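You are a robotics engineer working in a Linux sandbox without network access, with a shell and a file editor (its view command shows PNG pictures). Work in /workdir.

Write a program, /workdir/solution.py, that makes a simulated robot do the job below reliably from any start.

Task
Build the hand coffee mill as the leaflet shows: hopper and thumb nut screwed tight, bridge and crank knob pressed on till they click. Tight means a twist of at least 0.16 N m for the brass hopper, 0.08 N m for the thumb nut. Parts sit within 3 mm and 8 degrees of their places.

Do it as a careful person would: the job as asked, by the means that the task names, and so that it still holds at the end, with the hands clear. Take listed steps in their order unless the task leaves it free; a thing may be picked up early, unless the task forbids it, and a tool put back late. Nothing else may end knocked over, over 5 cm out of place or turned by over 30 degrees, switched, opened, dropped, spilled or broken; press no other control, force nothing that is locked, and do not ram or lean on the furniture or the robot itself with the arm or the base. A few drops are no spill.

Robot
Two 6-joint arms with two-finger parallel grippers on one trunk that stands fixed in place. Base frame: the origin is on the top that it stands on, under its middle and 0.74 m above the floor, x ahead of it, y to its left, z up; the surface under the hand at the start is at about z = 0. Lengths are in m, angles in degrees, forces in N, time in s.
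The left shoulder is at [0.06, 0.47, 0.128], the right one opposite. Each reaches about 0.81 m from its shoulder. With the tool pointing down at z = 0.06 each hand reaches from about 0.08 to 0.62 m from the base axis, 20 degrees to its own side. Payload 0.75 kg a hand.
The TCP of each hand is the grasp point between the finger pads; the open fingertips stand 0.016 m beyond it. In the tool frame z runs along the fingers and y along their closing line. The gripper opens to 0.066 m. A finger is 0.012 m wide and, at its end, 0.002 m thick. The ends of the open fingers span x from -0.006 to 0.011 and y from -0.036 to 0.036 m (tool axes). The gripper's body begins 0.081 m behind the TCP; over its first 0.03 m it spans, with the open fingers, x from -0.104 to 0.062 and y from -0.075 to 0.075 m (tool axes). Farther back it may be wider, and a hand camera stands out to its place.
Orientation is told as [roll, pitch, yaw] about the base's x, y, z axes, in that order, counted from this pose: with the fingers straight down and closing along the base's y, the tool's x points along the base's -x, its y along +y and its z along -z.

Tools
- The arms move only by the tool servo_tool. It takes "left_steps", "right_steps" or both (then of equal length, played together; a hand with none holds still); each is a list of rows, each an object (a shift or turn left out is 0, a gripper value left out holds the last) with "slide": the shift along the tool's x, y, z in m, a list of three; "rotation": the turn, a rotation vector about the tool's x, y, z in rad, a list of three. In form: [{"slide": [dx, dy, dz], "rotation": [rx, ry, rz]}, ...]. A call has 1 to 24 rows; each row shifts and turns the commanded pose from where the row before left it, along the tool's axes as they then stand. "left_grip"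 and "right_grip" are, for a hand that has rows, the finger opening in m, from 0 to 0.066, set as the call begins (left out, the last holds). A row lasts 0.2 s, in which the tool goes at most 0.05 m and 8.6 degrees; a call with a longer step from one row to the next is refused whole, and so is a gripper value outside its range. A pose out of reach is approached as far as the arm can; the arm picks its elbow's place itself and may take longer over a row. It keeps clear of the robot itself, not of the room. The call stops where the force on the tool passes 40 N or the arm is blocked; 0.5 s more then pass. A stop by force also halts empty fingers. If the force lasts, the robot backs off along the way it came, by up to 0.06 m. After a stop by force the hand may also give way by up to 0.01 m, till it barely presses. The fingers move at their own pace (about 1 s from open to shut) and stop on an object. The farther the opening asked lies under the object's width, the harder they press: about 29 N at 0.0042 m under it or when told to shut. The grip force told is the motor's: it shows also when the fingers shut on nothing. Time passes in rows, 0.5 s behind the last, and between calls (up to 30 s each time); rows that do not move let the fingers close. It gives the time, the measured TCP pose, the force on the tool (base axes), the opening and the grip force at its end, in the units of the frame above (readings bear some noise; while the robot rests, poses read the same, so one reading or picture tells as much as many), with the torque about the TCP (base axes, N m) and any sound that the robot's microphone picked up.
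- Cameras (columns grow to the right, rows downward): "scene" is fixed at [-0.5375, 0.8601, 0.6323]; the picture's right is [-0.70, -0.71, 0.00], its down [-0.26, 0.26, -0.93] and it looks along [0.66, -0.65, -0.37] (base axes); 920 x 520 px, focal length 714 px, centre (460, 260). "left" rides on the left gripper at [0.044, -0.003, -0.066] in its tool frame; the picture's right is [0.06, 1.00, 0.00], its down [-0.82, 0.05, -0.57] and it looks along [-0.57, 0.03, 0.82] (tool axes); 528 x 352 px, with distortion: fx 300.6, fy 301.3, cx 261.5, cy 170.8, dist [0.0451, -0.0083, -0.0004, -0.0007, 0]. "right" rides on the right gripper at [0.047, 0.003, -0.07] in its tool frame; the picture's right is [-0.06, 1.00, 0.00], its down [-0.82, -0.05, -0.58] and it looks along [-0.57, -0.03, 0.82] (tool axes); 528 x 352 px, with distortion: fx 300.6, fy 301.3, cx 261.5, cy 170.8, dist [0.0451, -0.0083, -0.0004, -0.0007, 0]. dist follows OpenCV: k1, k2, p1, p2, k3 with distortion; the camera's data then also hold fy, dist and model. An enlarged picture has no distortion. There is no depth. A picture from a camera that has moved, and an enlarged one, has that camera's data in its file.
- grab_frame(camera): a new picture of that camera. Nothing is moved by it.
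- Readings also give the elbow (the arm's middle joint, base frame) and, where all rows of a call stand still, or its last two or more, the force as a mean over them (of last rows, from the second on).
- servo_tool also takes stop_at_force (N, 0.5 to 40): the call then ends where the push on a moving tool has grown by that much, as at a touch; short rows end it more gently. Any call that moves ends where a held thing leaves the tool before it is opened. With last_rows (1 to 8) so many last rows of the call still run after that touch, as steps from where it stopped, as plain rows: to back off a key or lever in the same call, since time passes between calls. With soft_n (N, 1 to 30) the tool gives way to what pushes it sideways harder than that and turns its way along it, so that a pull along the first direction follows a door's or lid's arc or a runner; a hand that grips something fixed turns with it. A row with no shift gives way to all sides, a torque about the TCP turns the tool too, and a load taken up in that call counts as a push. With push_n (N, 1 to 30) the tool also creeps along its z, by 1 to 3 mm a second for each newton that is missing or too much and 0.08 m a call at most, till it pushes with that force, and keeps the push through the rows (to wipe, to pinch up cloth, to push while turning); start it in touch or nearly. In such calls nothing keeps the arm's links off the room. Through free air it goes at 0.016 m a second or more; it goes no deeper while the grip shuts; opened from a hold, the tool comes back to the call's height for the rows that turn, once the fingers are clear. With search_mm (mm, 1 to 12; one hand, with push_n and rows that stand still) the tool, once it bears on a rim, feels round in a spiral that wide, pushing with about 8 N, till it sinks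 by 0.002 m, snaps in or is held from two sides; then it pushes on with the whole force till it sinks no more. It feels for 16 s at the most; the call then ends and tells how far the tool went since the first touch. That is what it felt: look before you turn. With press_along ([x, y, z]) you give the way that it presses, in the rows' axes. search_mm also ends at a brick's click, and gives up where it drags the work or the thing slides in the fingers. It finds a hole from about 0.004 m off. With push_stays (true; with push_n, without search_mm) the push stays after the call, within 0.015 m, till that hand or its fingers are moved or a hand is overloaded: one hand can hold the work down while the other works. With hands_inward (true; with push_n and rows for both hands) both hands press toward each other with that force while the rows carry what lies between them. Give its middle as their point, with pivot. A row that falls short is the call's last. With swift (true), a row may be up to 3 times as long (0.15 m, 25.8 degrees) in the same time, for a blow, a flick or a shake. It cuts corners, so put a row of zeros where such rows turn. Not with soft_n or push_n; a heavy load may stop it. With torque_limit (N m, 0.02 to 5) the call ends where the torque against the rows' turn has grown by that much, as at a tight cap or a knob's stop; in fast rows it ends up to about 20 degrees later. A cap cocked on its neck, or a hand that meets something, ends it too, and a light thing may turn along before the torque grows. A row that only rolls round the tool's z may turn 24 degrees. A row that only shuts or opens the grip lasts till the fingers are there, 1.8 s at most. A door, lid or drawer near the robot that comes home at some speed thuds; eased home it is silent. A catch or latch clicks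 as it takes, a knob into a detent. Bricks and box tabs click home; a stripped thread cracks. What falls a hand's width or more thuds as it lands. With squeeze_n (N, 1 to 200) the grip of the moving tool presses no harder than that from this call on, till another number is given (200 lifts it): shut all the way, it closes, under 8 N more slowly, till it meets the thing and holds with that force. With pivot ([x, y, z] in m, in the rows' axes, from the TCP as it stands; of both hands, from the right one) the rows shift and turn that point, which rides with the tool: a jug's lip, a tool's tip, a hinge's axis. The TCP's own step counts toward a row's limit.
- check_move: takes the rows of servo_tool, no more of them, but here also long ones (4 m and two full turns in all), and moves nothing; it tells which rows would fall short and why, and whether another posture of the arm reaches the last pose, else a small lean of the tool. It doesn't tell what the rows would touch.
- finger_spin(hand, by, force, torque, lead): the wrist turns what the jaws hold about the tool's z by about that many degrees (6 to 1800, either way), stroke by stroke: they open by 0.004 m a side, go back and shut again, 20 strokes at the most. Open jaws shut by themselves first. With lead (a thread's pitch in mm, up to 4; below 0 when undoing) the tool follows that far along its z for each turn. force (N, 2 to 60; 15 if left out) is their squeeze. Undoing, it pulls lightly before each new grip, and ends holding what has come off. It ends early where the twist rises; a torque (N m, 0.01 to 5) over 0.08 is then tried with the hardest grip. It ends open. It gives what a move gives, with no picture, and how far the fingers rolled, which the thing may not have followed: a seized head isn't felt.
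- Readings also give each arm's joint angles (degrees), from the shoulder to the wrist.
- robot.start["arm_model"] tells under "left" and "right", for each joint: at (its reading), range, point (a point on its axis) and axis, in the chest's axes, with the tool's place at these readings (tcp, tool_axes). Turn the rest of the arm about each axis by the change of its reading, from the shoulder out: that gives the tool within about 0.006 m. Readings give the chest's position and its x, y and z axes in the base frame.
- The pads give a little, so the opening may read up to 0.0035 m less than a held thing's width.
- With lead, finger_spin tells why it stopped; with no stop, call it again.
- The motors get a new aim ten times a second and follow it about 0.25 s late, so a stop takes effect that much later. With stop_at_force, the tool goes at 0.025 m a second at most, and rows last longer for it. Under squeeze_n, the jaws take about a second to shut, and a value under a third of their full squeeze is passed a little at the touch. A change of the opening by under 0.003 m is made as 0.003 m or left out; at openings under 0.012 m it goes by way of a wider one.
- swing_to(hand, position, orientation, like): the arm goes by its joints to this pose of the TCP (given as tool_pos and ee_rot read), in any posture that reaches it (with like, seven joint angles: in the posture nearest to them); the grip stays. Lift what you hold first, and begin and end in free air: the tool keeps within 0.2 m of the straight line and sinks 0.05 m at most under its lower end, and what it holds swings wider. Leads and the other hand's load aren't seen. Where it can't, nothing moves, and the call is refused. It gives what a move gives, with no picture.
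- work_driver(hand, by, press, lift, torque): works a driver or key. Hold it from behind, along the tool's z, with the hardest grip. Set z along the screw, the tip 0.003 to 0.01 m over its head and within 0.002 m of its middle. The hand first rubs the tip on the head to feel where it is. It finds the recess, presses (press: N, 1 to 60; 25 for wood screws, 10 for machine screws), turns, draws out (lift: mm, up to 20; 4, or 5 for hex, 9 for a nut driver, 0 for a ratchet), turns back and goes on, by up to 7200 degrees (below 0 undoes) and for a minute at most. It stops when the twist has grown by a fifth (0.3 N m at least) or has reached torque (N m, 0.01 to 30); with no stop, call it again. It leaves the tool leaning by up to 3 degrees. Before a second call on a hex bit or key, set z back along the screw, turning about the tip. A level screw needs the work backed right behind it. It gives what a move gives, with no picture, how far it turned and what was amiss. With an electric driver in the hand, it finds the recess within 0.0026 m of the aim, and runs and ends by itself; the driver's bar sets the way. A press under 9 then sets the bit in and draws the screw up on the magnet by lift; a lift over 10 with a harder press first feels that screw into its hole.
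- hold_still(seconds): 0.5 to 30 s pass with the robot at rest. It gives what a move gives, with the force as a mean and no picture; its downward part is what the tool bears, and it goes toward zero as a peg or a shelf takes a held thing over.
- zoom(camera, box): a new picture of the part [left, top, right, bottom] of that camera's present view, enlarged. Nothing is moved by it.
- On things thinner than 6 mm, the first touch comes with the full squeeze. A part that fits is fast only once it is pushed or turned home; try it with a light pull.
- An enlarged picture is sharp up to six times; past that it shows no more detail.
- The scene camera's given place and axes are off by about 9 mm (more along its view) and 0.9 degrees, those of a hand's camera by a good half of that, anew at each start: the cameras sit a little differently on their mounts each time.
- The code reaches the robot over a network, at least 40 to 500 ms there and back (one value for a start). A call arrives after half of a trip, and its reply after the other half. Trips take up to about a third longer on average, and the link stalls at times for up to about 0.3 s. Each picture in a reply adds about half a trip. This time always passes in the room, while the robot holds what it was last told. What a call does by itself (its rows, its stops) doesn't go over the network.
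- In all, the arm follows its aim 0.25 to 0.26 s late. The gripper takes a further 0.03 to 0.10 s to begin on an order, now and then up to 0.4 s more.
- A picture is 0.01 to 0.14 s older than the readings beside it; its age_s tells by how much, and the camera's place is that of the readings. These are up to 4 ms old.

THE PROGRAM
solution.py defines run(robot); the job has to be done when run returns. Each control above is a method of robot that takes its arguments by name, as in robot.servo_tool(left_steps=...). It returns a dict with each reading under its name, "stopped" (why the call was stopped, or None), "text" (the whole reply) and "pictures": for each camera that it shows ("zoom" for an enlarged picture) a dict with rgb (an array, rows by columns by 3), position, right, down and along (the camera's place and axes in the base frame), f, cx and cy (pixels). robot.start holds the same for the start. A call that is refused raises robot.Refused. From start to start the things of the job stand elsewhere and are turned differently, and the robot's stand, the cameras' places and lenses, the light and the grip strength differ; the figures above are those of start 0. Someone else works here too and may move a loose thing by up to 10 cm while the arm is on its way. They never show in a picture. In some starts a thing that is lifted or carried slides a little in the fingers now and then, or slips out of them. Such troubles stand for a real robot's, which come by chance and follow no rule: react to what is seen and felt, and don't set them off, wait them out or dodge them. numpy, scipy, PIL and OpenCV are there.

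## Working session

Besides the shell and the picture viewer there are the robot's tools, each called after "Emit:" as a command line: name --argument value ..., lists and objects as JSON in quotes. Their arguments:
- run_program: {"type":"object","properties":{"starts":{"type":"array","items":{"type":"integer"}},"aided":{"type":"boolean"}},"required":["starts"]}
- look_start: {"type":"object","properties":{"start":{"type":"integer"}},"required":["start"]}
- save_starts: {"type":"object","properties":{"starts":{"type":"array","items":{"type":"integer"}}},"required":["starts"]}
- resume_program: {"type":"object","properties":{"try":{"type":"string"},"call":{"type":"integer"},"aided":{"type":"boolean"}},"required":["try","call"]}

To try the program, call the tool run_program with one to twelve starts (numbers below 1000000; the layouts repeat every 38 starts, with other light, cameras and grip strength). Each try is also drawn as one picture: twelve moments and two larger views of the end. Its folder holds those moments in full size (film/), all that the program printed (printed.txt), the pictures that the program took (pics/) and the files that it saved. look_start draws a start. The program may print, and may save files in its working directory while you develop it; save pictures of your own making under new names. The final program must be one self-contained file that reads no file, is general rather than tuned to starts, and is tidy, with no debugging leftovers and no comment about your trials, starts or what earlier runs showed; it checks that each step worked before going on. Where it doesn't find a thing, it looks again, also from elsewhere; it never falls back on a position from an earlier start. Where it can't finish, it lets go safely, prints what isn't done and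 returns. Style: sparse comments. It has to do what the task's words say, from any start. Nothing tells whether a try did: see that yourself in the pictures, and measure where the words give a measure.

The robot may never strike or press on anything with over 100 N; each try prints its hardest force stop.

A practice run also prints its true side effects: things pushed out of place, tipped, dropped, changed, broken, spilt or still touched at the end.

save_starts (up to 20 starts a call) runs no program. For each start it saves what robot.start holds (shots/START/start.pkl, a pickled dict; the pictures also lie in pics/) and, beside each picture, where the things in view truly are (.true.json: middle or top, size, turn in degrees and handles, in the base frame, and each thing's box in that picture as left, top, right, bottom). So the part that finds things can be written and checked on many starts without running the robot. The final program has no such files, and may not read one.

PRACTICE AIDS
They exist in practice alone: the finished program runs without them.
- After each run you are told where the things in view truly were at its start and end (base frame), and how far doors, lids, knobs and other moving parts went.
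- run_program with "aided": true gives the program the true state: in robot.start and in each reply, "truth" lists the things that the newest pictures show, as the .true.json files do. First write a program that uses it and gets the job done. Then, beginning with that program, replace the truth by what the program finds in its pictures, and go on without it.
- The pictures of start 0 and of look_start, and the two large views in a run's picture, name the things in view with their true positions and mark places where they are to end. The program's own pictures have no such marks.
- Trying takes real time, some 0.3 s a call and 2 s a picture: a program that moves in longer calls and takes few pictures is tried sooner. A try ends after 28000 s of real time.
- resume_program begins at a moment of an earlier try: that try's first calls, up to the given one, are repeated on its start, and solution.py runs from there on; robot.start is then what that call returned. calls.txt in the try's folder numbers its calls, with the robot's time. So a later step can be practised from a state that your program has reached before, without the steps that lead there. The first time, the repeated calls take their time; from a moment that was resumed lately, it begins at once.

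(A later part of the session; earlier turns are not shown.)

```bash
cd /workdir; cat src/p9_mill.py | head -420
```

```text
# ---------------------------------------------------------------- building the mill

SITE = pose((0.195, 0, 0), EZ * 90 * DEG)
TOP = 0.1885
PIN = 0.078
TIPS = np.array([0.004, 0, TIP])
NUDGES = [(x * MM, y * MM, 0) for x, y in ((0, 0), (0, 0), (1.3, 0), (-1.3, 0), (0, 1.3), (0, -1.3), (0, 0))]
TWISTS = [(0, 0, a * DEG) for a in (0, 20, -20, 10, -10, 30, -30)]
FORCES = (7, 14, 21, 28, 33)
ROCKS = (0 * EX, EX, EY, -EX, -EY)


def flattened(T):
    return pose(T[:3, 3] * (1, 1, 0), EZ * heading(T[:3, 0]))


def between(A, B, count):
    return [nudged(A, gap_to(A, B) * share) for share in np.linspace(0, 1, count + 1)[1:]]


class Mill(Handler):
    fresh = None  # the part that has been let go on the mill and is not yet known to be home

    def part(self, kind):
        return next((part for part in self.built if part.kind is kind), None)

    def axis(self, z):
        """A pose on the mill's axis; high up it follows the spindle, which leans a little."""
        spindle = self.part(SPINDLE)
        aside = spindle.T[:2, 2] * np.interp(z, (0.15, 0.172, TOP), (0, 0.092, TOP - 0.08)) if spindle else (0, 0)
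        return self.case.T @ pose((*aside, z))

    def upright_at(self, arm, z, x=0.0):
        """The hand, facing as it does, with its fingertips at a height on the axis."""
        return pose(self.axis(z)[:3, 3] + TIP * EZ, hand_turn(heading(-arm.tool()[:3, 0]))) @ pose(-x * EX)

    def tips_height(self, arm):
        return apply(inv(self.case.T) @ arm.tool(), TIPS)[2]

    def set_on(self, kind, T):
        self.fresh = Thing(kind, T)
        self.built.append(self.fresh)

    def release(self, arm, more=0.009):
        self.set_on(arm.held.kind, inv(self.case.T) @ arm.tool() @ arm.held.T)
        self.let_go(arm, more)

    def disown(self, why):
        """The newest part is not where it belongs, so it counts as loose again."""
        part, self.fresh = self.built.pop(), None
        self.loose.insert(0, Thing(part.kind, self.case.T @ part.T))
        raise Trouble('the %s %s' % (part.kind.name, why))

    def note_fall(self, thing):
        T = inv(self.case.T) @ thing.T
        if thing.kind is not CASE and norm(T[:2, 3]) < 4 * MM and T[2, 3] < (TOP if self.part(SPINDLE) else 0.095):
            self.set_on(thing.kind, T)
        else:
            super().note_fall(thing)

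    # ------------------------------------------------------------ looking at the mill

    def see_mill(self, arm):
        """Corrects the mill's pose for this posture of the arm, if enough of it shows; finds it again if it has moved."""
        firm = [(part.kind.shape, part.T) for part in self.built if part.kind not in (SPINDLE, CRANK, NUT, KNOB) and part is not self.fresh]
        view = arm.look(self.axis(0.06)[:3, 3], 0.19)
        prior = stiffness((4 * MM, 4 * MM, 1.5 * MM), (0.3 * DEG, 0.3 * DEG, 3 * DEG))
        fit = match(view, Group([(CASE.shape, np.eye(4))] + firm), flattened(self.case.T), prior, 0.008)
        note('mill', view, fit, self.case.T)  #D
        if fit.count < 70:
            return
        if fit.score < 0.35 or norm(gap_to(fit.T, self.case.T)[:2]) > 6 * MM:
            if arm.held:
                self.park(arm)
            self.sight_case(self.other(arm) if arm.held else arm)
            raise Trouble('the mill was not where it had been')
        self.case.T = fit.T

    def see_part(self, arm, part, starts, prior, reach, middle, size):
        view = arm.look(apply(self.case.T @ part.T, middle), size)
        others = [(thing.kind.shape, thing.T) for thing, own in zip(self.mill(), [None] + self.built) if own is not part]
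        fit = max((match(view, part.kind.shape, self.case.T @ start, prior, reach, others) for start in starts),
                  key=lambda fit: fit.score * min(fit.count, 40))
        note(part.kind.name, view, fit, self.case.T @ part.T, 'built')  #D
        return fit.score * (fit.count > 15), inv(self.case.T) @ fit.T

    def see_spindle(self, arm):
        spindle = self.part(SPINDLE)
        prior = stiffness((3 * MM, 3 * MM, 0.5 * MM), (1.5 * DEG, 1.5 * DEG, DEG))
        score, T = self.see_part(arm, spindle, [spindle.T], prior, 0.006, (0, 0, 0.115), 0.06)
        if score > 0.3:
            turn = rot(turn_between(EZ, apply(T, SPINDLE.height * EZ) - 0.08 * EZ))
            spindle.T = pose(0.08 * EZ, turn) @ pose(-0.0205 * EZ)

    def see_crank(self, arm, spread=8):
        crank = self.part(CRANK)
        yaws = heading(crank.T[:3, 0]) + np.arange(-spread, spread + 1, 4 if spread < 10 else 6) * DEG
        starts = [pose(crank.T[:3, 3], EZ * yaw) @ pose(turn=EY * droop * DEG) for yaw in yaws for droop in (1, 7)]
        prior = stiffness((1.5 * MM, 1.5 * MM, MM), (3 * DEG, 3 * DEG, 10 * DEG))
        score, T = self.see_part(arm, crank, starts, prior, 0.003, (0.04, 0, 0.008), 0.13 + 0.001 * spread)
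        if score > 0.35:
            crank.T = T
        return score > 0.35

    def view_crank(self, arm):
        for turn, lean, spread in ((0, 15, 36), (35, 10, 60), (-35, 10, 180)):
            self.visit(arm, apply(self.case.T, (0.025, 0, 0.17)), 0.18, turn, lean)
            self.see_mill(arm)
            if self.see_crank(arm, spread):
                return
        raise Trouble('the crank is not to be seen on the mill')

    def seen_above(self, arm, seat):
        """How far above its seat the newest part is seen; it is given up if it is not on the axis."""
        part = self.fresh
        heights = [part.T[2, 3], seat, seat + 0.005]
        for turn in (0, 40):
            self.visit(arm, self.axis(heights[0] + part.kind.height / 2)[:3, 3], 0.19, turn, 8)
            self.see_mill(arm)
            starts = [pose(z * EZ, EZ * heading(part.T[:3, 0])) for z in heights]
            score, T = self.see_part(arm, part, starts, stiffness(3 * MM, 3 * DEG), 0.004, part.kind.middle, part.kind.size + 0.02)
            if score > 0.35 and norm(T[:2, 3]) < 3.5 * MM and tilt_of(T) < 8 * DEG:
                part.T = T
                return T[2, 3] - seat
        self.disown('is not in its seat')

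    # ------------------------------------------------------------ the case and the drawer

    def place_case(self):
        """Brings the case, which is too heavy to lift, to where both hands reach over it."""
        for _ in range(12):
            if self.at_site():
                views = ((0, 5, 0.22), (60, 0, 0.22), (-60, 0, 0.22), (-105, 12, 0.24))
                self.face_front([self.sight_case(arm, *view) for arm in self.arms[::-1] for view in views])
                if self.at_site(1.3):
                    return
            for thing in [thing for thing in self.loose if 0.08 < thing.middle[0] < 0.5 and abs(thing.middle[1]) < 0.095]:
                self.loose.insert(0, self.loose.pop(self.loose.index(thing)))
                self.rearrange(self.locate(thing.kind), [])
            self.slide_case(min(self.arms, key=lambda arm: norm(self.case.middle - arm.shoulder)))
        raise Trouble('the case will not go to its place')

    def at_site(self, slack=1.0):
        off = gap_to(self.case.T, SITE) / slack
        return norm(off[:2]) < 0.014 and abs(off[5]) < 8 * DEG

    def next_stands(self):
        """Where to drag the case, best first. The fingers only turn it while it slides along x, so that may take several legs."""
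        here = flattened(self.case.T)
        needed = gap_to(here, SITE)[5]
        space = Space(self.clutter([self.case]) + [board.solids[0] for board in self.boards])
        rim = np.vstack([Shape().loop(oblong(half, half, z), 10).points for half, z in ((62, 5), (56, 30), (56, 60))] + [CASE.shape.corners[:8]])

        def turn_within(dx):
            return min(8 * abs(dx), 70 * DEG)

        def stand(place, share):
            most = turn_within(place[0] - here[0, 3])
            return pose((*place, 0), EZ * (heading(here[:3, 0]) + share * np.clip(needed, -most, most)))

        def cost(T):
            room = np.array([space.distances(apply(step, rim)).min() for step in between(here, T, 8)])
            off = gap_to(T, SITE)
            rest = abs(off[5]) - 0.8 * turn_within(off[0])
            legs = (norm(off[:2]) > MM) + (rest > 5 * DEG) * 2 + max(rest, 0) / (100 * DEG)
            tight = np.maximum(0.003 - room, 0).mean() / MM - 20 * min(room[4:].min(), 0.012)
            return legs + tight + 3 * abs(T[1, 3] - here[1, 3]) + 2 * abs(off[1]) + abs(T[0, 3] - here[0, 3])

        places = product((0.195, 0.24, 0.29, 0.335), np.arange(-0.06, 0.05, 0.012))
        places = [place for place in places if abs(place[0] - here[0, 3]) > 0.035] + [SITE[:2, 3]] * (norm(gap_to(here, SITE)[:2]) > 0.01)
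        return sorted((min((stand(place, share) for place in places), key=cost) for share in (1, 0.5, 0)), key=cost)

    def slide_case(self, arm):
        def usable(arm, held):
            postures, path = [arm.solve(self.case.T @ inv(held))], between(self.case.T, goal, 6)
            for T in path:
                postures.append(arm.solve(T @ inv(held), postures[-1]) if arm.room(postures[-1]) > 0 else None)
            travel = unit(gap_to(self.case.T, goal)[:3])
            return strain(arm, *postures) + 15 * abs((path[2] @ inv(held))[:3, 0] @ travel)

        self.sight_case(arm)
        for goal in self.next_stands():
            grip = self.plan_grip(arm, self.case, UPRIGHT + (25,), usable)
            if grip:
                break
        if not grip or not self.close_on(arm, self.case, grip):
            return
        held, first = arm.held.T, self.case.T
        goal = goal @ pose(turn=EZ * np.clip(gap_to(first, goal)[5] / 4, -3 * DEG, 3 * DEG))
        try:
            for _ in range(2):
                off = gap_to(flattened(arm.tool() @ held), goal)
                say('slide', off / U)  #D
                if norm(off[:2]) > 5 * MM:
                    arm.move(shifted(goal, EZ * (arm.tool() @ held)[2, 3]) @ inv(held), 0.06,
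                             force=7 * EZ + 2 * unit(off[:3]) * min(norm(off[:3]) / 0.015, 1))
        finally:
            last = flattened(arm.tool() @ held)
            self.case.T = last @ pose(turn=EZ * gap_to(last, first)[5] * 0.45)
            self.calibration.new_stand(self.case.T)
        self.let_go(arm, OPEN)
        self.rise(arm, 0.04)
        self.sight_case(arm)
        say('  slid', gap_to(last, self.case.T) / U)  #D

    def drawer_at(self, out, up=0.0, aside=0.0, yaw=0.0):
        return self.case.T @ pose(np.array([aside, 38 - out, 14 + up]) * MM, EZ * yaw * DEG) @ pose(-0.045 * EY)

    def pusher(self, out, z=0.024):
        """The left hand with its fingers behind the drawer's knob."""
        return self.case.T @ pose((0, -0.0782 - out, z + TIP), hand_turn(90 * DEG))

    def face_opening(self):
        self.park(self.right)
        self.go(self.left, self.left.solve(self.pusher(0.06, 0.085)), OPEN)
        self.see_mill(self.left)

    def slide_drawer(self):
        """One rear corner goes in first; then the drawer is moved over against that side and straightened."""
        def usable(arm, held):
            return self.plan_put(arm, held, self.drawer_at(108, 3), 0.07, turns=[0])[0] + 20 * (held[0, 1] > 0)

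        def move(*where):
            arm.move(self.drawer_at(*where) @ inv(arm.held.T), 0.03, learn=False)
            say('drawer', where, gap_to(self.drawer_at(*where), arm.tool() @ arm.held.T) / U)  #D
            return (inv(self.drawer_at(*where)) @ arm.tool() @ arm.held.T)[1, 3] > -0.009

        self.face_opening()
        arm = self.fetch(DRAWER, usable)
        self.go(arm, arm.solve(self.drawer_at(112, 12) @ inv(arm.held.T)))
        for _ in range(3):
            self.see_held(arm)
            arm.settle(self.drawer_at(106, 2.5, -4, 8) @ inv(arm.held.T))
            way_in = ((100, 2, -4, 8), (97, 0, -4, 8), (88.5, 0, -4, 8), (88.5, 0, 1.5, 8), (86.5, 0, 1.5, 3), (80, 0, 1, 0), (66,), (46,))
            if all(move(*where) for where in way_in):
                self.release(arm, OPEN)
                return self.rise(arm, 0.05)
            move(112, 3)
        raise Trouble('the drawer does not go into its opening')

    def push_drawer(self):
        arm, drawer = self.left, self.fresh
        self.face_opening()
        arm.move(self.pusher(0.07), 0.06, 0)
        arm.settle(self.pusher(0.065), MM, 2)
        arm.move(self.pusher(0.002), 0.04, learn=False)
        inward = self.case.T[:3, 1]
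        for force in (1, 3, 5):
            arm.move(self.pusher(-0.001), 0.03, force=inward * force)
            out = (self.pusher(0) - arm.tool())[:3, 3] @ inward
            say('drawer out', force, out / MM)  #D
            if out < 0.5 * MM:
                break
        arm.move(self.pusher(out + 0.02), 0.05, learn=False)
        self.rise(arm, 0.07)
        drawer.T = pose((0, -0.0065, 0.014))
        self.visit(arm, apply(self.case.T, (0, -0.05, 0.035)), 0.2, -105, 12)
        self.see_mill(arm)
        starts = [shifted(drawer.T, -EY * out) for out in (0, 0.004, 0.01, 0.02)]
        score, T = self.see_part(arm, drawer, starts, stiffness((MM, 5 * MM, MM), DEG), 0.003, (0, -0.055, 0.02), 0.09)
        marks = opening_marks(arm.look(self.case.middle, 0.2), self.case.T)
        say('  opening', np.array(marks))  #D
        if marks and marks[0] > 0.6:
            drawer.T = pose((0, -0.11, 0))
            self.disown('is not in the case')
        if score > 0.35 and T[1, 3] < -0.009:
            raise Trouble('the drawer is not shut')

    def fit_drawer(self):
        if not self.fresh:
            self.slide_drawer()
        self.push_drawer()

    # ------------------------------------------------------------ the parts on the axis

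    def lower(self, kind, gates, bottom, target=None, look=None, leans=UPRIGHT, turns=ALL_ROUND):
        """Fetches a part and lowers it through the heights at which it has to find a hole or a shaft."""
        target = target or self.axis
        on_spindle = self.part(SPINDLE) is not None
        start = max(gates[0][0], TOP if on_spindle else 0.092) + 0.012
        ahead = 0.9 * kind.radius + 0.002 if gates[0][0] >= TOP else 0.0

        def plan(arm, held):
            return self.plan_put(arm, held, target(bottom), start - bottom, ahead, turns, [self.case])

        def hand(z, x=0.0, y=0.0, twist=0.0):
            return target(z) @ pose((x, y, 0), EZ * (turn + twist)) @ inv(arm.held.T)

        def height():
            return (inv(target(0)) @ arm.tool() @ arm.held.T)[2, 3]

        def stand_off():
            return shifted(hand(start), -ahead * hand(start)[:3, 0] * (1, 1, 0))

        def look_again(high):
            self.see_mill(arm)
            self.see_held(arm)
            if high and ahead:
                (look or self.see_spindle)(arm)

        arm = self.fetch(kind, lambda arm, held: plan(arm, held)[0], leans)
        if look:
            self.view_crank(arm)
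        turn = plan(arm, arm.held.T)[1]
        if turn is None:
            raise Trouble('the %s is held askew' % kind.name)
        self.go(arm, arm.solve(stand_off()))
        look_again(True)
        arm.move(hand(start - 0.005), 0.04)
        for gate, tries in gates:
            for count, nudge in enumerate(tries):
                if count and not any(nudge):
                    arm.move(hand(start if gate >= TOP else gate + 0.006), 0.04, learn=False)
                    if gate >= TOP:
                        arm.move(stand_off(), 0.04)
                    look_again(gate >= TOP)
                elif count:
                    arm.move(hand(gate + 0.004, *tries[count - 1]), 0.04, learn=False)
                free = gate == gates[0][0]
                arm.move(hand(gate + 0.003, *nudge), 0.04, learn=free)
                if free:
                    arm.settle(hand(gate + 0.003, *nudge))
                say('over', gate, gap_to(hand(gate), arm.tool()) / U)  #D
                arm.move(hand(gate - 0.006, *nudge), 0.03, learn=False)
                say('gate', gate, count, (height() - gate) / MM)  #D
                if height() < gate - (1.6 if tries is NUDGES else 3.5) * MM:
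                    break
            else:
                if gate - bottom > 0.005:
                    raise Trouble('the %s does not go on' % kind.name)
        for z in np.linspace(gate - 0.006, bottom - MM, int((gate - bottom) / 0.025) + 2)[1:]:
            arm.move(hand(z), 0.04, learn=False)
            say('down', z, (height() - z) / MM)  #D
            if height() > z + 0.005:
                break
        return arm, hand, height

    def drive(self, arm, at, above, home, forces):
        """Pushes down, harder whenever it sticks, till it has been pushed firmly and is home."""
        for force in forces:
            for _ in range(12):
                before = above()
                arm.move(at(before - 0.003), 0.02, force=-EZ * force)
                say('push', force, above() / MM, arm.force, arm.clicked or '')  #D
                if above() < -0.008:
                    return
                if before - above() < 1.2 * MM:
                    break
            if force > 20 and home() or arm.force > 33:
                return

    def come_over(self, arm, z, gap):
        """Brings the empty hand, from wherever it is, to a height on the axis."""
        if norm((arm.tool() - self.axis(0))[:2, 3]) > 0.012:
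            self.make_way(arm)
            over = pose(self.axis(0.205 + TIP)[:3, 3], hand_turn(heading(self.case.middle - arm.shoulder)))
            self.go(arm, arm.solve(over), max(gap, 0.02))
            self.see_mill(arm)
            arm.settle(self.upright_at(arm, 0.2, 0.004))
        arm.move(self.upright_at(arm, z, 0.004), 0.05, learn=False)

    def press(self, arm, seat, top, gap, forces=FORCES):
        """Presses the newest part with the fingertips, `top` above its foot, and gives how far above its seat it stays."""
        def above():
            return self.tips_height(arm) - top - seat

        def home():
            return arm.clicked if part.kind is BRIDGE else above() < 0.8 * MM

        def at(by):
            return self.upright_at(arm, seat + top + by, 0.004) @ pose(TIPS, rock * 0.6 * MM / gap) @ pose(-TIPS)

        part, arm.clicked = self.fresh, False
        self.come_over(arm, part.T[2, 3] + top + 0.009, gap)
        for rock in ROCKS[:len(forces)]:
            clear = at(part.T[2, 3] - seat + 0.006)
            arm.move(clear, 0.05, gap)
            arm.settle(clear, 0.7 * MM, 3)
            self.drive(arm, at, above, home, forces)
            result = above()
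            say('pressed', part.kind.name, result / MM)  #D
            part.T = pose(EZ * (seat + max(result, 0)), EZ * heading(part.T[:3, 0]))
            if home():
                break
        self.rise(arm, 0.02)
        return result

    def press_home(self, seat, top, gap, forces=FORCES):
        """Presses till the newest part is felt or seen at its seat."""
        part, arm = self.fresh, self.arm_for(self.fresh.kind)
        if abs(self.press(arm, seat, top, gap, forces)) > 1.6 * MM and self.seen_above(arm, seat) > 1.6 * MM:
            raise Trouble('the %s is not right down' % part.kind.name)
        part.T[2, 3] = seat

    def stack(self, kind, gates, seat, gap, drop=0.0):
        if not self.fresh:
            self.release(self.lower(kind, [(gate, NUDGES) for gate in gates], seat + drop)[0])
        self.press_home(seat, kind.height, gap)

    def fit_spindle(self):
        """The fingers start it straight; when they slip, the palm takes over."""
        if not self.fresh:
            arm, hand, height = self.lower(SPINDLE, [(0.084, NUDGES)], 0.079, leans=STEEP[:11])
            self.drive(arm, lambda by: hand(0.0595 + by), lambda: height() - 0.0595, lambda: height() < 0.066, FORCES)
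            self.release(arm, 0.006)
        self.press_home(0.0595, 0.032, 0.013)

    def screw(self, arm, rest, home, pitch, tips, opening, limit, tight, step):
        """Turns the newest part clockwise stroke by stroke with the last joint, till the twist beyond its friction passes `tight`."""
        way, push, idle = -arm.sign, 2.5, []
        self.come_over(arm, rest + tips, opening)
        for stroke in range(int((rest - home) / pitch * 1.125) + 5):
            z = max(rest - stroke * pitch / 1.125, home) + tips
            self.let_go(arm, opening - arm.gap)
            arm.settle(self.upright_at(arm, z), 0.8 * MM, 3)
            arm.roll(-way * 160 * DEG)
            idle.append(abs(arm.twist))
            arm.settle(self.upright_at(arm, z), 0.8 * MM, 3)
```

```bash
cd /workdir; cat src/p9_mill.py | tail -n +421
```

```text
            arm.grip(0)
            if arm.gap < 2 * self.fresh.kind.radius - 4 * MM:
                break
            enough = tight + np.clip(np.median(idle), 0.04, 0.14)
            stopped = arm.roll(way * 160 * DEG, push, torque_limit=limit)
            say('stroke', stroke, stopped, arm.q[5] / DEG, arm.twist, 'idle', idle[-1], arm.gap / MM, gap_to(self.upright_at(arm, z), arm.tool())[:3] / MM)  #D
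            for _ in range(int(100 / step) if stopped else 0):
                if way * arm.q[5] > 168 * DEG or arm.twist > enough:
                    break
                arm.roll(arm.q[5] + way * step * DEG, push)
                say('  twist', arm.q[5] / DEG, arm.twist, arm.gap / MM)  #D
            if arm.twist > enough:
                return True
        return False

    def fit_hopper(self):
        arm = self.left
        if not self.fresh:
            self.lower(HOPPER, [(0.09, NUDGES)], 0.086)
            self.release(arm, OPEN)
        tight = self.screw(arm, 0.086, 0.08, 3 * MM, 0.03, OPEN, 0.2, 0.28, 2.5)
        self.let_go(arm, OPEN)
        self.rise(arm, 0.02)
        if self.seen_above(arm, 0.08) > 1.8 * MM or not tight:
            raise Trouble('the hopper is not screwed down')
        self.fresh.T = pose(0.08 * EZ)

    def fit_crank(self):
        if not self.fresh:
            self.release(self.lower(CRANK, [(TOP, NUDGES), (0.178, TWISTS)], 0.169, turns=[0])[0])
            self.rise(self.right, 0.03)
        self.press_home(0.169, 0.008, 0.013, FORCES[:3])

    def fork(self, angle, out):
        """The left hand lying level, with a finger at each side of the crank's pin."""
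        return self.case.T @ pose(level(angle) * PIN + (out, 0, 0.181), hand_turn(np.pi, 80 * DEG)) @ pose(0.003 * EX, EZ * np.pi)

    def hold_crank(self):
        arm, crank = self.left, self.part(CRANK)
        self.view_crank(arm)
        angle = heading(crank.T[:3, 0])
        self.go(arm, arm.solve(self.fork(angle, 0.047)), 0.03)
        arm.settle(self.fork(angle, 0.04), MM, 2)
        arm.move(self.fork(angle, 0.007), 0.04)
        arm.grip(0.014)
        arm.busy = True
        for share in np.linspace(1, 0, int(abs(angle) / (15 * DEG)) + 2)[1:]:
            arm.move(self.fork(angle * share, 0.007), 0.04, learn=False)
        crank.T = pose(turn=-angle * EZ) @ crank.T

    def fit_nut(self):
        """The spindle would turn along, so the left hand holds the crank meanwhile."""
        arm = self.right
        self.hold_crank()
        if not self.fresh:
            self.lower(NUT, [(TOP, NUDGES)], 0.184)
            self.release(arm)
        tight = self.screw(arm, 0.184, 0.1785, MM, 0.004, 0.034, 0.15, 0.13, 4)
        arm.roll(arm.q[5] + arm.sign * 14 * DEG, 1)
        self.let_go(arm, 0.011)
        self.press_home(0.1785, NUT.height, 0.008, (5,))
        self.back_off(self.left)
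        if not tight:
            raise Trouble('the thumb nut is not tight')

    def pin(self, z):
        return self.case.T @ self.part(CRANK).T @ pose((PIN, 0, z - 0.169))

    def click_knob(self):
        """Pressing from above would lever the crank, so the left hand pinches knob and crank together."""
        arm, knob = self.left, self.fresh

        def pinch(out, T):
            turn = self.case.T[:3, :3] @ hand_turn(np.pi, 88 * DEG) @ rot(-EZ * 90 * DEG)
            return pose(apply(self.case.T @ T, 0.0115 * EZ), turn) @ pose((-0.003, 0, -0.006 - out))

        self.view_crank(arm)
        knob.T = inv(self.case.T) @ self.pin(0.178)
        self.go(arm, arm.solve(pinch(0.045, knob.T)), OPEN)
        score, T = self.see_part(arm, knob, [knob.T], stiffness(3 * MM, 3 * DEG), 0.008, KNOB.middle, 0.07)
        if score < 0.35:
            knob.T[2, 3] = 0
            self.disown('is not on its pin')
        arm.settle(pinch(0.03, T), MM, 2)
        arm.move(pinch(0, T), 0.04)
        arm.settle(pinch(0, T), 0.7 * MM, 3)
        arm.clicked = False
        arm.grip(0)
        arm.grip(None)
        say('pinch', arm.gap / MM, arm.clicked)  #D
        clicked = arm.clicked
        knob.T = pose(turn=-heading(T[:3, 3]) * EZ) @ T
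        if abs(heading(T[:3, 3])) > 2 * DEG:
            arm.move(shifted(arm.tool(), self.case.T[:3, :3] @ (knob.T - T)[:3, 3]), 0.03, learn=False)
        self.let_go(arm, OPEN)
        self.back_off(arm)
        if not clicked:
            raise Trouble('the knob has not clicked')

    def fit_knob(self):
        if not self.fresh:
            arm = self.lower(KNOB, [(0.195, NUDGES)], 0.178, self.pin, self.see_crank, STEEP[:7])[0]
            self.release(arm)
            arm.move(arm.tool() @ pose(-0.03 * EZ), 0.05, learn=False)
        self.click_knob()

    def clear_hands(self):
        for arm in self.arms:
            self.park(arm)

    def steps(self):
        return [('finding the case', self.calibrate),
                ('finding the parts', self.survey),
                ('placing the case', self.place_case),
                ('the drawer', self.fit_drawer),
                ('the lower bearing', lambda: self.stack(BEARING, [0.08], 0.076, 0.013)),
                ('the spindle', self.fit_spindle),
                ('the cone burr', lambda: self.stack(CONE, [TOP], 0.086, 0.011, 0.008)),
                ('the ring burr', lambda: self.stack(RING, [0.09], 0.08, 0.041)),
                ('the hopper', self.fit_hopper),
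                ('the bridge', lambda: self.stack(BRIDGE, [TOP, 0.142], 0.136, 0.05, 0.0015)),
                ('the upper bearing', lambda: self.stack(BEARING, [TOP], 0.146, 0.013, 0.004)),
                ('the lid', lambda: self.stack(LID, [TOP], 0.15, 0.02)),
                ('the spacer', lambda: self.stack(SPACER, [TOP], 0.161, 0.011)),
                ('the crank', self.fit_crank),
                ('the thumb nut', self.fit_nut),
                ('the crank knob', self.fit_knob),
                ('clearing the hands', self.clear_hands)]

    def attempt(self, step, troubles):
        """Tries a step a few times, with the hands freed in between."""
        for _ in range(4):
            try:
                step()
                self.fresh = None
                return True
            except troubles as trouble:
                print('Trouble: %s.' % trouble)
            for arm in self.arms:
                try:
                    self.back_off(arm)
                except troubles as trouble:
                    print('Trouble: %s.' % trouble)
        return False


def run(robot):
    mill, troubles = Mill(robot), (Trouble, robot.Refused)
    steps = mill.steps()
    for number, (_, step) in enumerate(steps):
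        if not mill.attempt(step, troubles):
            print('Not done: %s.' % ', '.join(name for name, _ in steps[number:-1]))
            mill.attempt(mill.clear_hands, troubles)
            return
    print('The mill is built.')
```

```bash
cd /workdir; cat src/p6_room.py src/p7_bench.py
```

```text
# ---------------------------------------------------------------- keeping clear

FINGER = np.array([(16, -1.5, 9.5, 0, 2.5), (-10, -10.5, 14, 0, 14), (-40, -21, 20, 5, 28), (-81, -21, 20, 5, 42)], float)
HAND_BODY = ([(x, y, -96, 15) for x in (-20, 0, 20) for y in range(-60, 61, 20)] + [(47, 0, -76, 16), (47, 0, -96, 16)]
             + [(x, y, -97, 16) for x in (-42, -66, -90) for y in (-20, 0, 20)]
             + [(0, y, -130, 40) for y in (-25, 25)] + [(-70, 0, -130, 40), (0, 0, -170, 42), (0, 0, -205, 42)])


@lru_cache(64)
def hand_balls(gap_mm):
    balls = list(HAND_BODY)
    for z in (16, 11, 5, -2, -10, -20, -30, -42, -56, -70):
        x0, x1, y0, y1 = (np.interp(-z, -FINGER[:, 0], FINGER[:, k]) for k in range(1, 5))
        balls += [(x, s * (gap_mm / 2 + y), z, 0) for x in np.linspace(x0, x1, 4) for y in (y0, y1) for s in (-1, 1)]
    return np.array(balls) * MM


@lru_cache(64)
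def finger_shape(gap_mm):
    shape = Shape()
    for side in (-1, 1):
        def at(x, y, z):
            return x, side * (gap_mm / 2 + y), z
        a, b, b2, c, d = at(-0.94, -0.15, 15.65), at(8.92, 0, 15.9), at(8.92, 1.55, 15.9), at(-10.24, 2.46, -10), at(13.9, 13.57, -10)
        shape.line(a, c, 16).line(a, b, 10).line(b, b2, 1).line(b2, d, 16)
        shape.hull([at(x, y, 16.2) for x in (-1.2, 9.2) for y in (-0.2, 2)]
                   + [at(x, y, z) for z, x0, x1, y0, y1 in FINGER[1:3] for x in (x0, x1) for y in (y0, y1)])
    return shape


class Thing:
    def __init__(self, kind, T):
        self.kind, self.T = kind, T

    @property
    def middle(self):
        return apply(self.T, self.kind.middle)

    @property
    def solids(self):
        return [(self.T, bulk) for bulk in self.kind.bulk]


def box(middle, half, corner=0.0):
    return np.eye(4), np.r_[middle, half, corner]


class Space:
    """Rounded boxes, and how near balls come to them."""

    def __init__(self, solids):
        backs = np.array([inv(T @ pose(box[:3])) for T, box in solids])
        self.turns, self.shifts = backs[:, :3, :3].transpose(0, 2, 1), backs[:, None, :3, 3]
        boxes = np.array([box for _, box in solids])[:, None]
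        self.core, self.corner = boxes[..., 3:6] - boxes[..., 6:] * (1, 1, 0), boxes[..., 6]

    def distances(self, points):
        x, y, z = np.moveaxis(abs(points @ self.turns + self.shifts) - self.core, 2, 0)
        side = np.hypot(np.maximum(x, 0), np.maximum(y, 0)) + np.minimum(np.maximum(x, y), 0) - self.corner
        return (np.hypot(np.maximum(side, 0), np.maximum(z, 0)) + np.minimum(np.maximum(side, z), 0)).min(0)

    def clearance(self, balls):
        return float((self.distances(balls[:, :3]) - balls[:, 3]).min())


def placed(T, balls):
    return np.c_[apply(T, balls[:, :3]), balls[:, 3]]


def arm_balls(arm, q, gap=None, held=None):
    """Balls round the fingers, the hand, the forearm and what is held."""
    tool, _, pivots = arm.chain(q + arm.bend(q))
    forearm = pivots[2] + np.linspace(0, 0.8, 5)[:, None] * (pivots[4] - pivots[2])
    balls = [placed(tool, hand_balls(round((arm.gap if gap is None else gap) / MM))), np.c_[forearm, (0.055, 0.045, 0.04, 0.04, 0.04)]]
    if held is not None:
        corners = apply(tool @ held.T, held.kind.shape.corners)
        balls.append(np.c_[corners, np.zeros(len(corners))])
    return np.vstack(balls)


def tucked(arm, q, floor, outer):
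    """The posture with the hand raised to a height and the wrist drawn into easy reach."""
    T = arm.tool(q)
    wrist = T[:3, 3] - 0.2 * T[:3, 2] - arm.shoulder
    rise = max(floor - T[2, 3], 0)
    out = np.hypot(wrist[0], wrist[1])
    limit = np.sqrt(max(0.57 ** 2 - (wrist[2] + rise) ** 2, 0.04))
    return arm.solve(shifted(T, np.r_[wrist[:2] * (np.clip(out, 0.3, min(outer, limit)) / out - 1), rise]), q)


def sweep(arm, a, b):
    A, B = arm.tool(a), arm.tool(b)
    rows = max(norm(B[:3, 3] - A[:3, 3]) / 0.036, abs(b - a).max() / (7 * DEG), norm(gap_to(A, B)[3:]) / (7 * DEG), 0.01)
    return [a + s * (b - a) for s in arm.timing(rows)]


def route(arm, space, goal, gap=None, margin=0.02):
    """Motor angles, one set a row, that lead to the goal clear of everything; or None."""
    ends = [(arm.tool(q)[:3, 3], space.clearance(arm_balls(arm, q, gap, arm.held)) - 2 * MM) for q in (arm.q, goal)]

    def clear(q):
        tip = arm.tool(q)[:3, 3]
        need = min(margin, *(room + 0.15 * norm(tip - end) for end, room in ends))
        return space.clearance(arm_balls(arm, q, gap, arm.held)) > need

    def detours():
        yield []
        for floor in (0.08, 0.12, 0.16, 0.2, 0.24, 0.29):
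            for outer in (0.6, 0.45, 0.35):
                first, last = tucked(arm, arm.q, floor, outer), tucked(arm, goal, floor, outer)
                yield from ([first], [last], [first, last])
        chance = np.random.default_rng(0)
        for _ in range(150):
            yield [tucked(arm, q + chance.normal(0, 0.2, 6), chance.uniform(0.05, 0.3), 0.6) for q in (arm.q, goal)]

    for vias in detours():
        if all(arm.room(q) > 0 for q in vias):
            stops = [arm.q] + vias + [goal]
            path = [q for a, b in zip(stops, stops[1:]) for q in sweep(arm, a, b)]
            if all(clear(q) for q in path[2::4] + path):
                return path
    return None


# ---------------------------------------------------------------- the bench and what is on it

TILES = [(0.07, 0.3), (0.07, 0.18), (0.2, 0.15), (0.2, 0.27), (0.2, 0.39), (0.33, 0.39), (0.33, 0.27), (0.33, 0.15),
         (0.46, 0.15), (0.46, 0.27), (0.46, 0.39)]
OUTER_TILES = [(0.1, 0.08), (0.2, 0.08), (0.33, 0.03), (0.46, 0.03), (0.58, 0.03), (0.58, 0.15), (0.58, 0.27), (0.58, 0.39),
               (0.46, 0.51), (0.33, 0.51), (-0.06, 0.15), (-0.06, 0.27)]
LEFT_PARTS = (DRAWER, HOPPER, RING, BEARING, BEARING, CONE, SPINDLE)
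RIGHT_PARTS = (LID, BRIDGE, CRANK, NUT, KNOB, SPACER)


class Bench:
    """Knows where things are, and moves the arms among them. Built parts are posed relative to the case."""

    def __init__(self, robot):
        self.arms = self.left, self.right = [Arm(robot, side) for side in ('left', 'right')]
        self.calibration = Calibration(self.arms)
        self.case, self.built, self.loose, self.fixed, self.boards = None, [], [], [], []
        self.room = [box((0, -1.095, 0), (2, 0.5, 2)), box((0, 0, 0), (0.06, 0.06, 1), 0.06)]
        for arm in self.arms:
            foot = arm.shoulder * (1, 1, 0)
            self.room += [box(foot, (0.105, 0.105, 0.022), 0.04), box(foot, (0.07, 0.07, 0.16), 0.07)]
        self.unseen = {self.left: [box((0.3, 0.35, 0), (0.7, 0.35, 0.145))],
                       self.right: [box((0.3, -0.35, 0), (0.7, 0.35, 0.145)), box((0.82, 0, 0), (0.3, 0.7, 0.28))]}

    def other(self, arm):
        return self.right if arm is self.left else self.left

    def mill(self):
        return [self.case] + [Thing(part.kind, self.case.T @ part.T) for part in self.built] if self.case else []

    def things(self, without=()):
        return [thing for thing in self.loose + self.fixed + ([] if self.case in without else self.mill()) if thing not in without]

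    def shapes(self, without=()):
        return [(thing.kind.shape, thing.T) for thing in self.things(without) if thing.kind is not LEAFLET]

    def clutter(self, without=()):
        """All that stands on the table or the boards."""
        return self.room + [solid for thing in self.things(without) for solid in thing.solids] + [
            solid for board in self.boards for solid in board.solids[1:]]

    def space(self, arm, without=()):
        other = self.other(arm)
        balls = [ball for ball in arm_balls(other, other.q) if ball[3] > 0.03] + [np.r_[apply(other.tool(), -0.04 * EZ), 0.05]]
        return Space(self.clutter(without) + [board.solids[0] for board in self.boards] + sum(self.unseen.values(), [])
                     + [box((0, 0, -0.5), (2, 2, 0.5))] + [box(ball[:3], [ball[3]] * 3, ball[3]) for ball in balls])

    def off_boards(self, points):
        """How far points on the table lie outside the boards; below 0 inside."""
        sides = [(abs(apply(inv(board.T), points)[..., :2]) - (0.14, 0.13)).max(-1) for board in self.boards]
        return np.min(sides + [np.ones(np.shape(points)[:-1])], 0)

    def go(self, arm, goal, grip=None):
        path = None if goal is None else route(arm, self.space(arm), goal, grip)
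        if path is None:
            raise Trouble('the %s arm has no free way' % arm.side)
        arm.parked = False
        arm.play(path, grip)

    def park(self, arm):
        if not arm.parked:
            self.go(arm, arm.solve(pose((0.33, 0.39 * arm.sign, 0.26), hand_turn(-0.3 * arm.sign))), None if arm.held else OPEN)
            arm.parked = True

    def make_way(self, arm):
        if not self.other(arm).busy:
            self.park(self.other(arm))

    def visit(self, arm, target, distance, turn=0, lean=0):
        """Brings the camera to a free place from which it sees the target, as near as may be to the one asked for."""
        self.make_way(arm)
        space, facing = self.space(arm), heading(target - arm.shoulder) + turn * DEG * arm.sign
        options = product((0, 20, -20, 45, -45, 90, -90), (0, 10, -10, 20, -20, 32), (0, 0.03, 0.06, 0.1))
        for aside, more, farther in sorted(options, key=lambda o: abs(o[0]) / 2 + abs(o[1]) + 400 * o[2]):
            q = arm.solve(arm.pose_to_see(target, facing + aside * DEG, (lean + more) * DEG, distance + farther))
            if arm.room(q) > 3 * DEG:
                balls = arm_balls(arm, q, None if arm.held else OPEN, arm.held)
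                if space.clearance(balls) > 0.018 and (balls[:, 2] - balls[:, 3]).min() > 0.082:
                    return self.go(arm, q, None if arm.held else OPEN)
        raise Trouble('the %s arm has no place to look from' % arm.side)

    def learn_fingers(self, arm):
        for gap in (0.02, OPEN):
            arm.grip(gap)
            view = arm.snap([110, 20, 418, 225])
            fingers, view.blockers = view.blockers[0][0].bare(), []
            fit = match(view, fingers, view.tool, stiffness(6 * MM, 0.5 * DEG), 0.016, depths=(0.86, 0.93, 1, 1.07, 1.15))
            say('fingers', arm.side, fit.score, gap_to(view.tool, fit.T) / U)  #D
            self.calibration.add_tips(view, fit)

    def seek_case(self, arm):
        around = self.case.middle if self.case else np.array([0.36, 0, 0.045])
        for turn, distance in ((0, 0.34), (45, 0.34), (-45, 0.4)):
            self.visit(arm, around, distance, turn)
            view = arm.look()
            fit = find_case(view, around, 0.15)
            note('case', view, fit)  #D
            if fit.score > 0.42 and tilt_of(fit.T) < 15 * DEG:
                self.calibration.new_stand(like_turn(fit.T, self.case.T) if self.case else fit.T)
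                self.calibration.add(view, fit)
                self.case = Thing(CASE, self.calibration.case)
                return view, fit
        raise Trouble('the case is not to be seen')

    def sight_case(self, arm, turn=0, lean=0, distance=0.25):
        self.visit(arm, self.case.middle, distance, turn, lean)
        view = arm.look(self.case.middle, 0.2)
        fit = match_case(view, self.case.T)
        note('case', view, fit, self.case.T)  #D
        if fit.score < 0.52:
            return self.seek_case(arm)
        self.calibration.add(view, fit)
        self.case.T = self.calibration.case
        return view, fit

    def face_front(self, sights):
        self.case.T = self.case.T @ pose(turn=EZ * find_front(sights, self.case.T))
        self.calibration.stands[-1][2] = heading(self.case.T[:3, 0])

    def calibrate(self):
        sights = []
        for arm in self.arms:
            self.learn_fingers(arm)
        for arm in self.arms:
            sights.append(self.seek_case(arm))
            for turn, lean, distance in ((0, 15, 0.28), (55, 10, 0.27), (-50, 5, 0.27), (90, 20, 0.28), (0, -15, 0.25)):
                sights.append(self.sight_case(arm, turn, lean, distance))
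        self.face_front(sights + [self.sight_case(self.left)])

    def tile(self, arm, x, y):
        target = np.array([x, y * arm.sign, 0.02])
        self.visit(arm, target, 0.31, 0, np.interp(norm((target - arm.shoulder)[:2]), (0.15, 0.5), (-38, -10)))
        return arm.snap((112, 71, 412, 271))

    def survey(self):
        """Maps both halves of the table. A part that is missed here is searched for when it is needed."""
        for arm, kind, parts in ((self.left, BURR_BOARD, LEFT_PARTS), (self.right, CRANK_BOARD, RIGHT_PARTS)):
            if arm not in self.unseen:
                continue
            views = [self.tile(arm, *place) for place in TILES]
            board = find_board(views, kind, arm.sign)
            if board is None:
                raise Trouble('the %s is not to be seen' % kind.name)
            beside = Thing(HOLDER, board.T @ HOLDER_PLACE) if arm is self.left else find_leaflet(views, board.T[0, 3] + 0.12)
            if beside is None:
                raise Trouble('the leaflet is not to be seen')
            say('board', board.T[:3, 3] / MM, heading(board.T[:3, 0]) / DEG, beside.T[:3, 3] / MM)  #D
            self.boards.append(board)
            self.fixed.append(beside)
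            del self.unseen[arm]
            wanted = [part for part in parts if part is not SPINDLE]
            if arm is self.left:
                self.loose.append(Thing(SPINDLE, beside.T))
            for part in parts:
                if part in wanted:
                    self.pick_out(arm, part, wanted, views)

    def pick_out(self, arm, kind, wanted, views):
        """Looks closely at the likeliest places of a part, and notes whichever wanted part is there."""
        tried = []
        for rolls, least in ((ROLLS[:1], 0.62), (ROLLS, 0.3)):
            for rating, T in find_part(views, kind, rolls, Space(self.clutter())):
                middle = apply(T, kind.middle)
                fresh = all(norm(middle - other) > 0.025 for other in tried) and Space(self.clutter()).distances(middle[None])[0] > 2 * MM
                if rating > least and fresh and len(tried) < 5:
                    say('try', kind.name, rating, middle / MM)  #D
                    tried.append(middle)
                    thing = self.examine(arm, list(dict.fromkeys([kind] + wanted)), middle)
                    if thing:
                        self.loose.insert(0, thing)
                        wanted.remove(thing.kind)
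                        if thing.kind is kind:
                            return thing
        return None

    def examine(self, arm, kinds, middle, known=None):
        """Looks at a place, from more sides unless a part plainly stands there, and gives the part, if any."""
        size, blockers, clutter = kinds[0].size, self.shapes([known]), Space(self.clutter([known]))
        reach, views, guessed = max(0.015, 0.25 * size), [], []
        place = np.r_[middle[:2], max(middle[2] - kinds[0].height / 2 - 0.012, 0) if known else 0]

        def weighed(rating, kind, T, eye):
            if len(views) > 1:
                rating, T = agreed(views, kind, T, eye, blockers)
            corners = apply(T, kind.shape.corners)
            sunk = max(0.009 * (self.off_boards(corners) < -3 * MM) - corners[:, 2])
            free = place[2] > 0 or clutter.distances(apply(T, kind.middle)[None])[0] > -3 * MM
            return rating * free * np.interp(sunk, (0.005, 0.012), (1, 0.4)), kind, T

        for turn, lean, least in ((0, -5, 0.15), (55, 5, 0.3), (-55, 5, 0.38), (110, 0, 0.45)):
            self.visit(arm, middle, 0.16 + 0.5 * size, turn, lean)
            views.append(arm.look(middle, size + 2 * reach))
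            guessed += [(rating, kind, T, views[-1].eye) for kind in kinds for rating, T in guesses(views[-1], kind, place, reach, blockers)]
            guessed = sorted(guessed, key=lambda guess: -guess[0])[:20]
            ranked = [weighed(*guess) for guess in guessed if guess[0] > 0.6 * guessed[0][0]]
            rating, kind, T = max(ranked, key=lambda item: item[0], default=(0, None, None))
            if rating < least:
                say('examined', kinds[0].name, rating)  #D
                return None
            note(kind.name, views[-1], Fit(T, rating, 0, None))  #D
            rival = max([other for other, _, there in ranked if abs(there[:3, 2] @ T[:3, 2]) < 0.94], default=0)
            T, sure = right_way_round(views, kind, T)
            plain = kind is not CRANK and tilt_of(tidied(kind, T)) < 3 * DEG
            if sure and rating > max(0.62, rival + 0.06) and (plain or len(views) > 1):
                break
        say('examined', kinds[0].name, rating, rival, len(views), kind.name, apply(T, kind.middle) / MM, tilt_of(T) / DEG)  #D
        return self.rested(Thing(kind, tidied(kind, T)))

    def rested(self, thing):
        """Sets a part's height so that it stands on the table or a board, where it nearly does."""
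        corners = apply(thing.T, thing.kind.shape.corners)
        low = corners[corners[:, 2] < corners[:, 2].min() + 1.5 * MM].mean(0)
        outside, z = self.off_boards(low), corners[:, 2].min()
        ground = 0.009 * (outside < 0 if abs(outside) > 0.008 else z > 0.004)
        if abs(ground - z) < 0.008:
            thing.T = shifted(thing.T, EZ * (ground - z))
        return thing

    def arm_for(self, kind):
        return self.left if kind in LEFT_PARTS else self.right

    def locate(self, kind):
        """A fresh look at a loose part: where it was last, else all over the table, beginning near there."""
        arm = self.arm_for(kind)
        known = next((thing for thing in self.loose if thing.kind is kind), None)
        last = known.middle if known else np.array([0.3, 0.25 * arm.sign, 0])
        if known:
            thing = self.examine(arm if last[1] * arm.sign > -0.08 else self.other(arm), [kind], last, known)
            self.loose.remove(known)
            if thing:
                self.loose.insert(0, thing)
                return thing
        places = [(arm, x, y) for arm in self.arms for x, y in TILES + OUTER_TILES if arm is self.left or x < 0.5 or y < 0.1]
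        for arm, x, y in sorted(places, key=lambda p: norm(last[:2] - (p[1], p[2] * p[0].sign))):
            thing = self.pick_out(arm, kind, [kind], [self.tile(arm, x, y)])
            if thing:
                return thing
        raise Trouble('the %s is not to be found' % kind.name)
```

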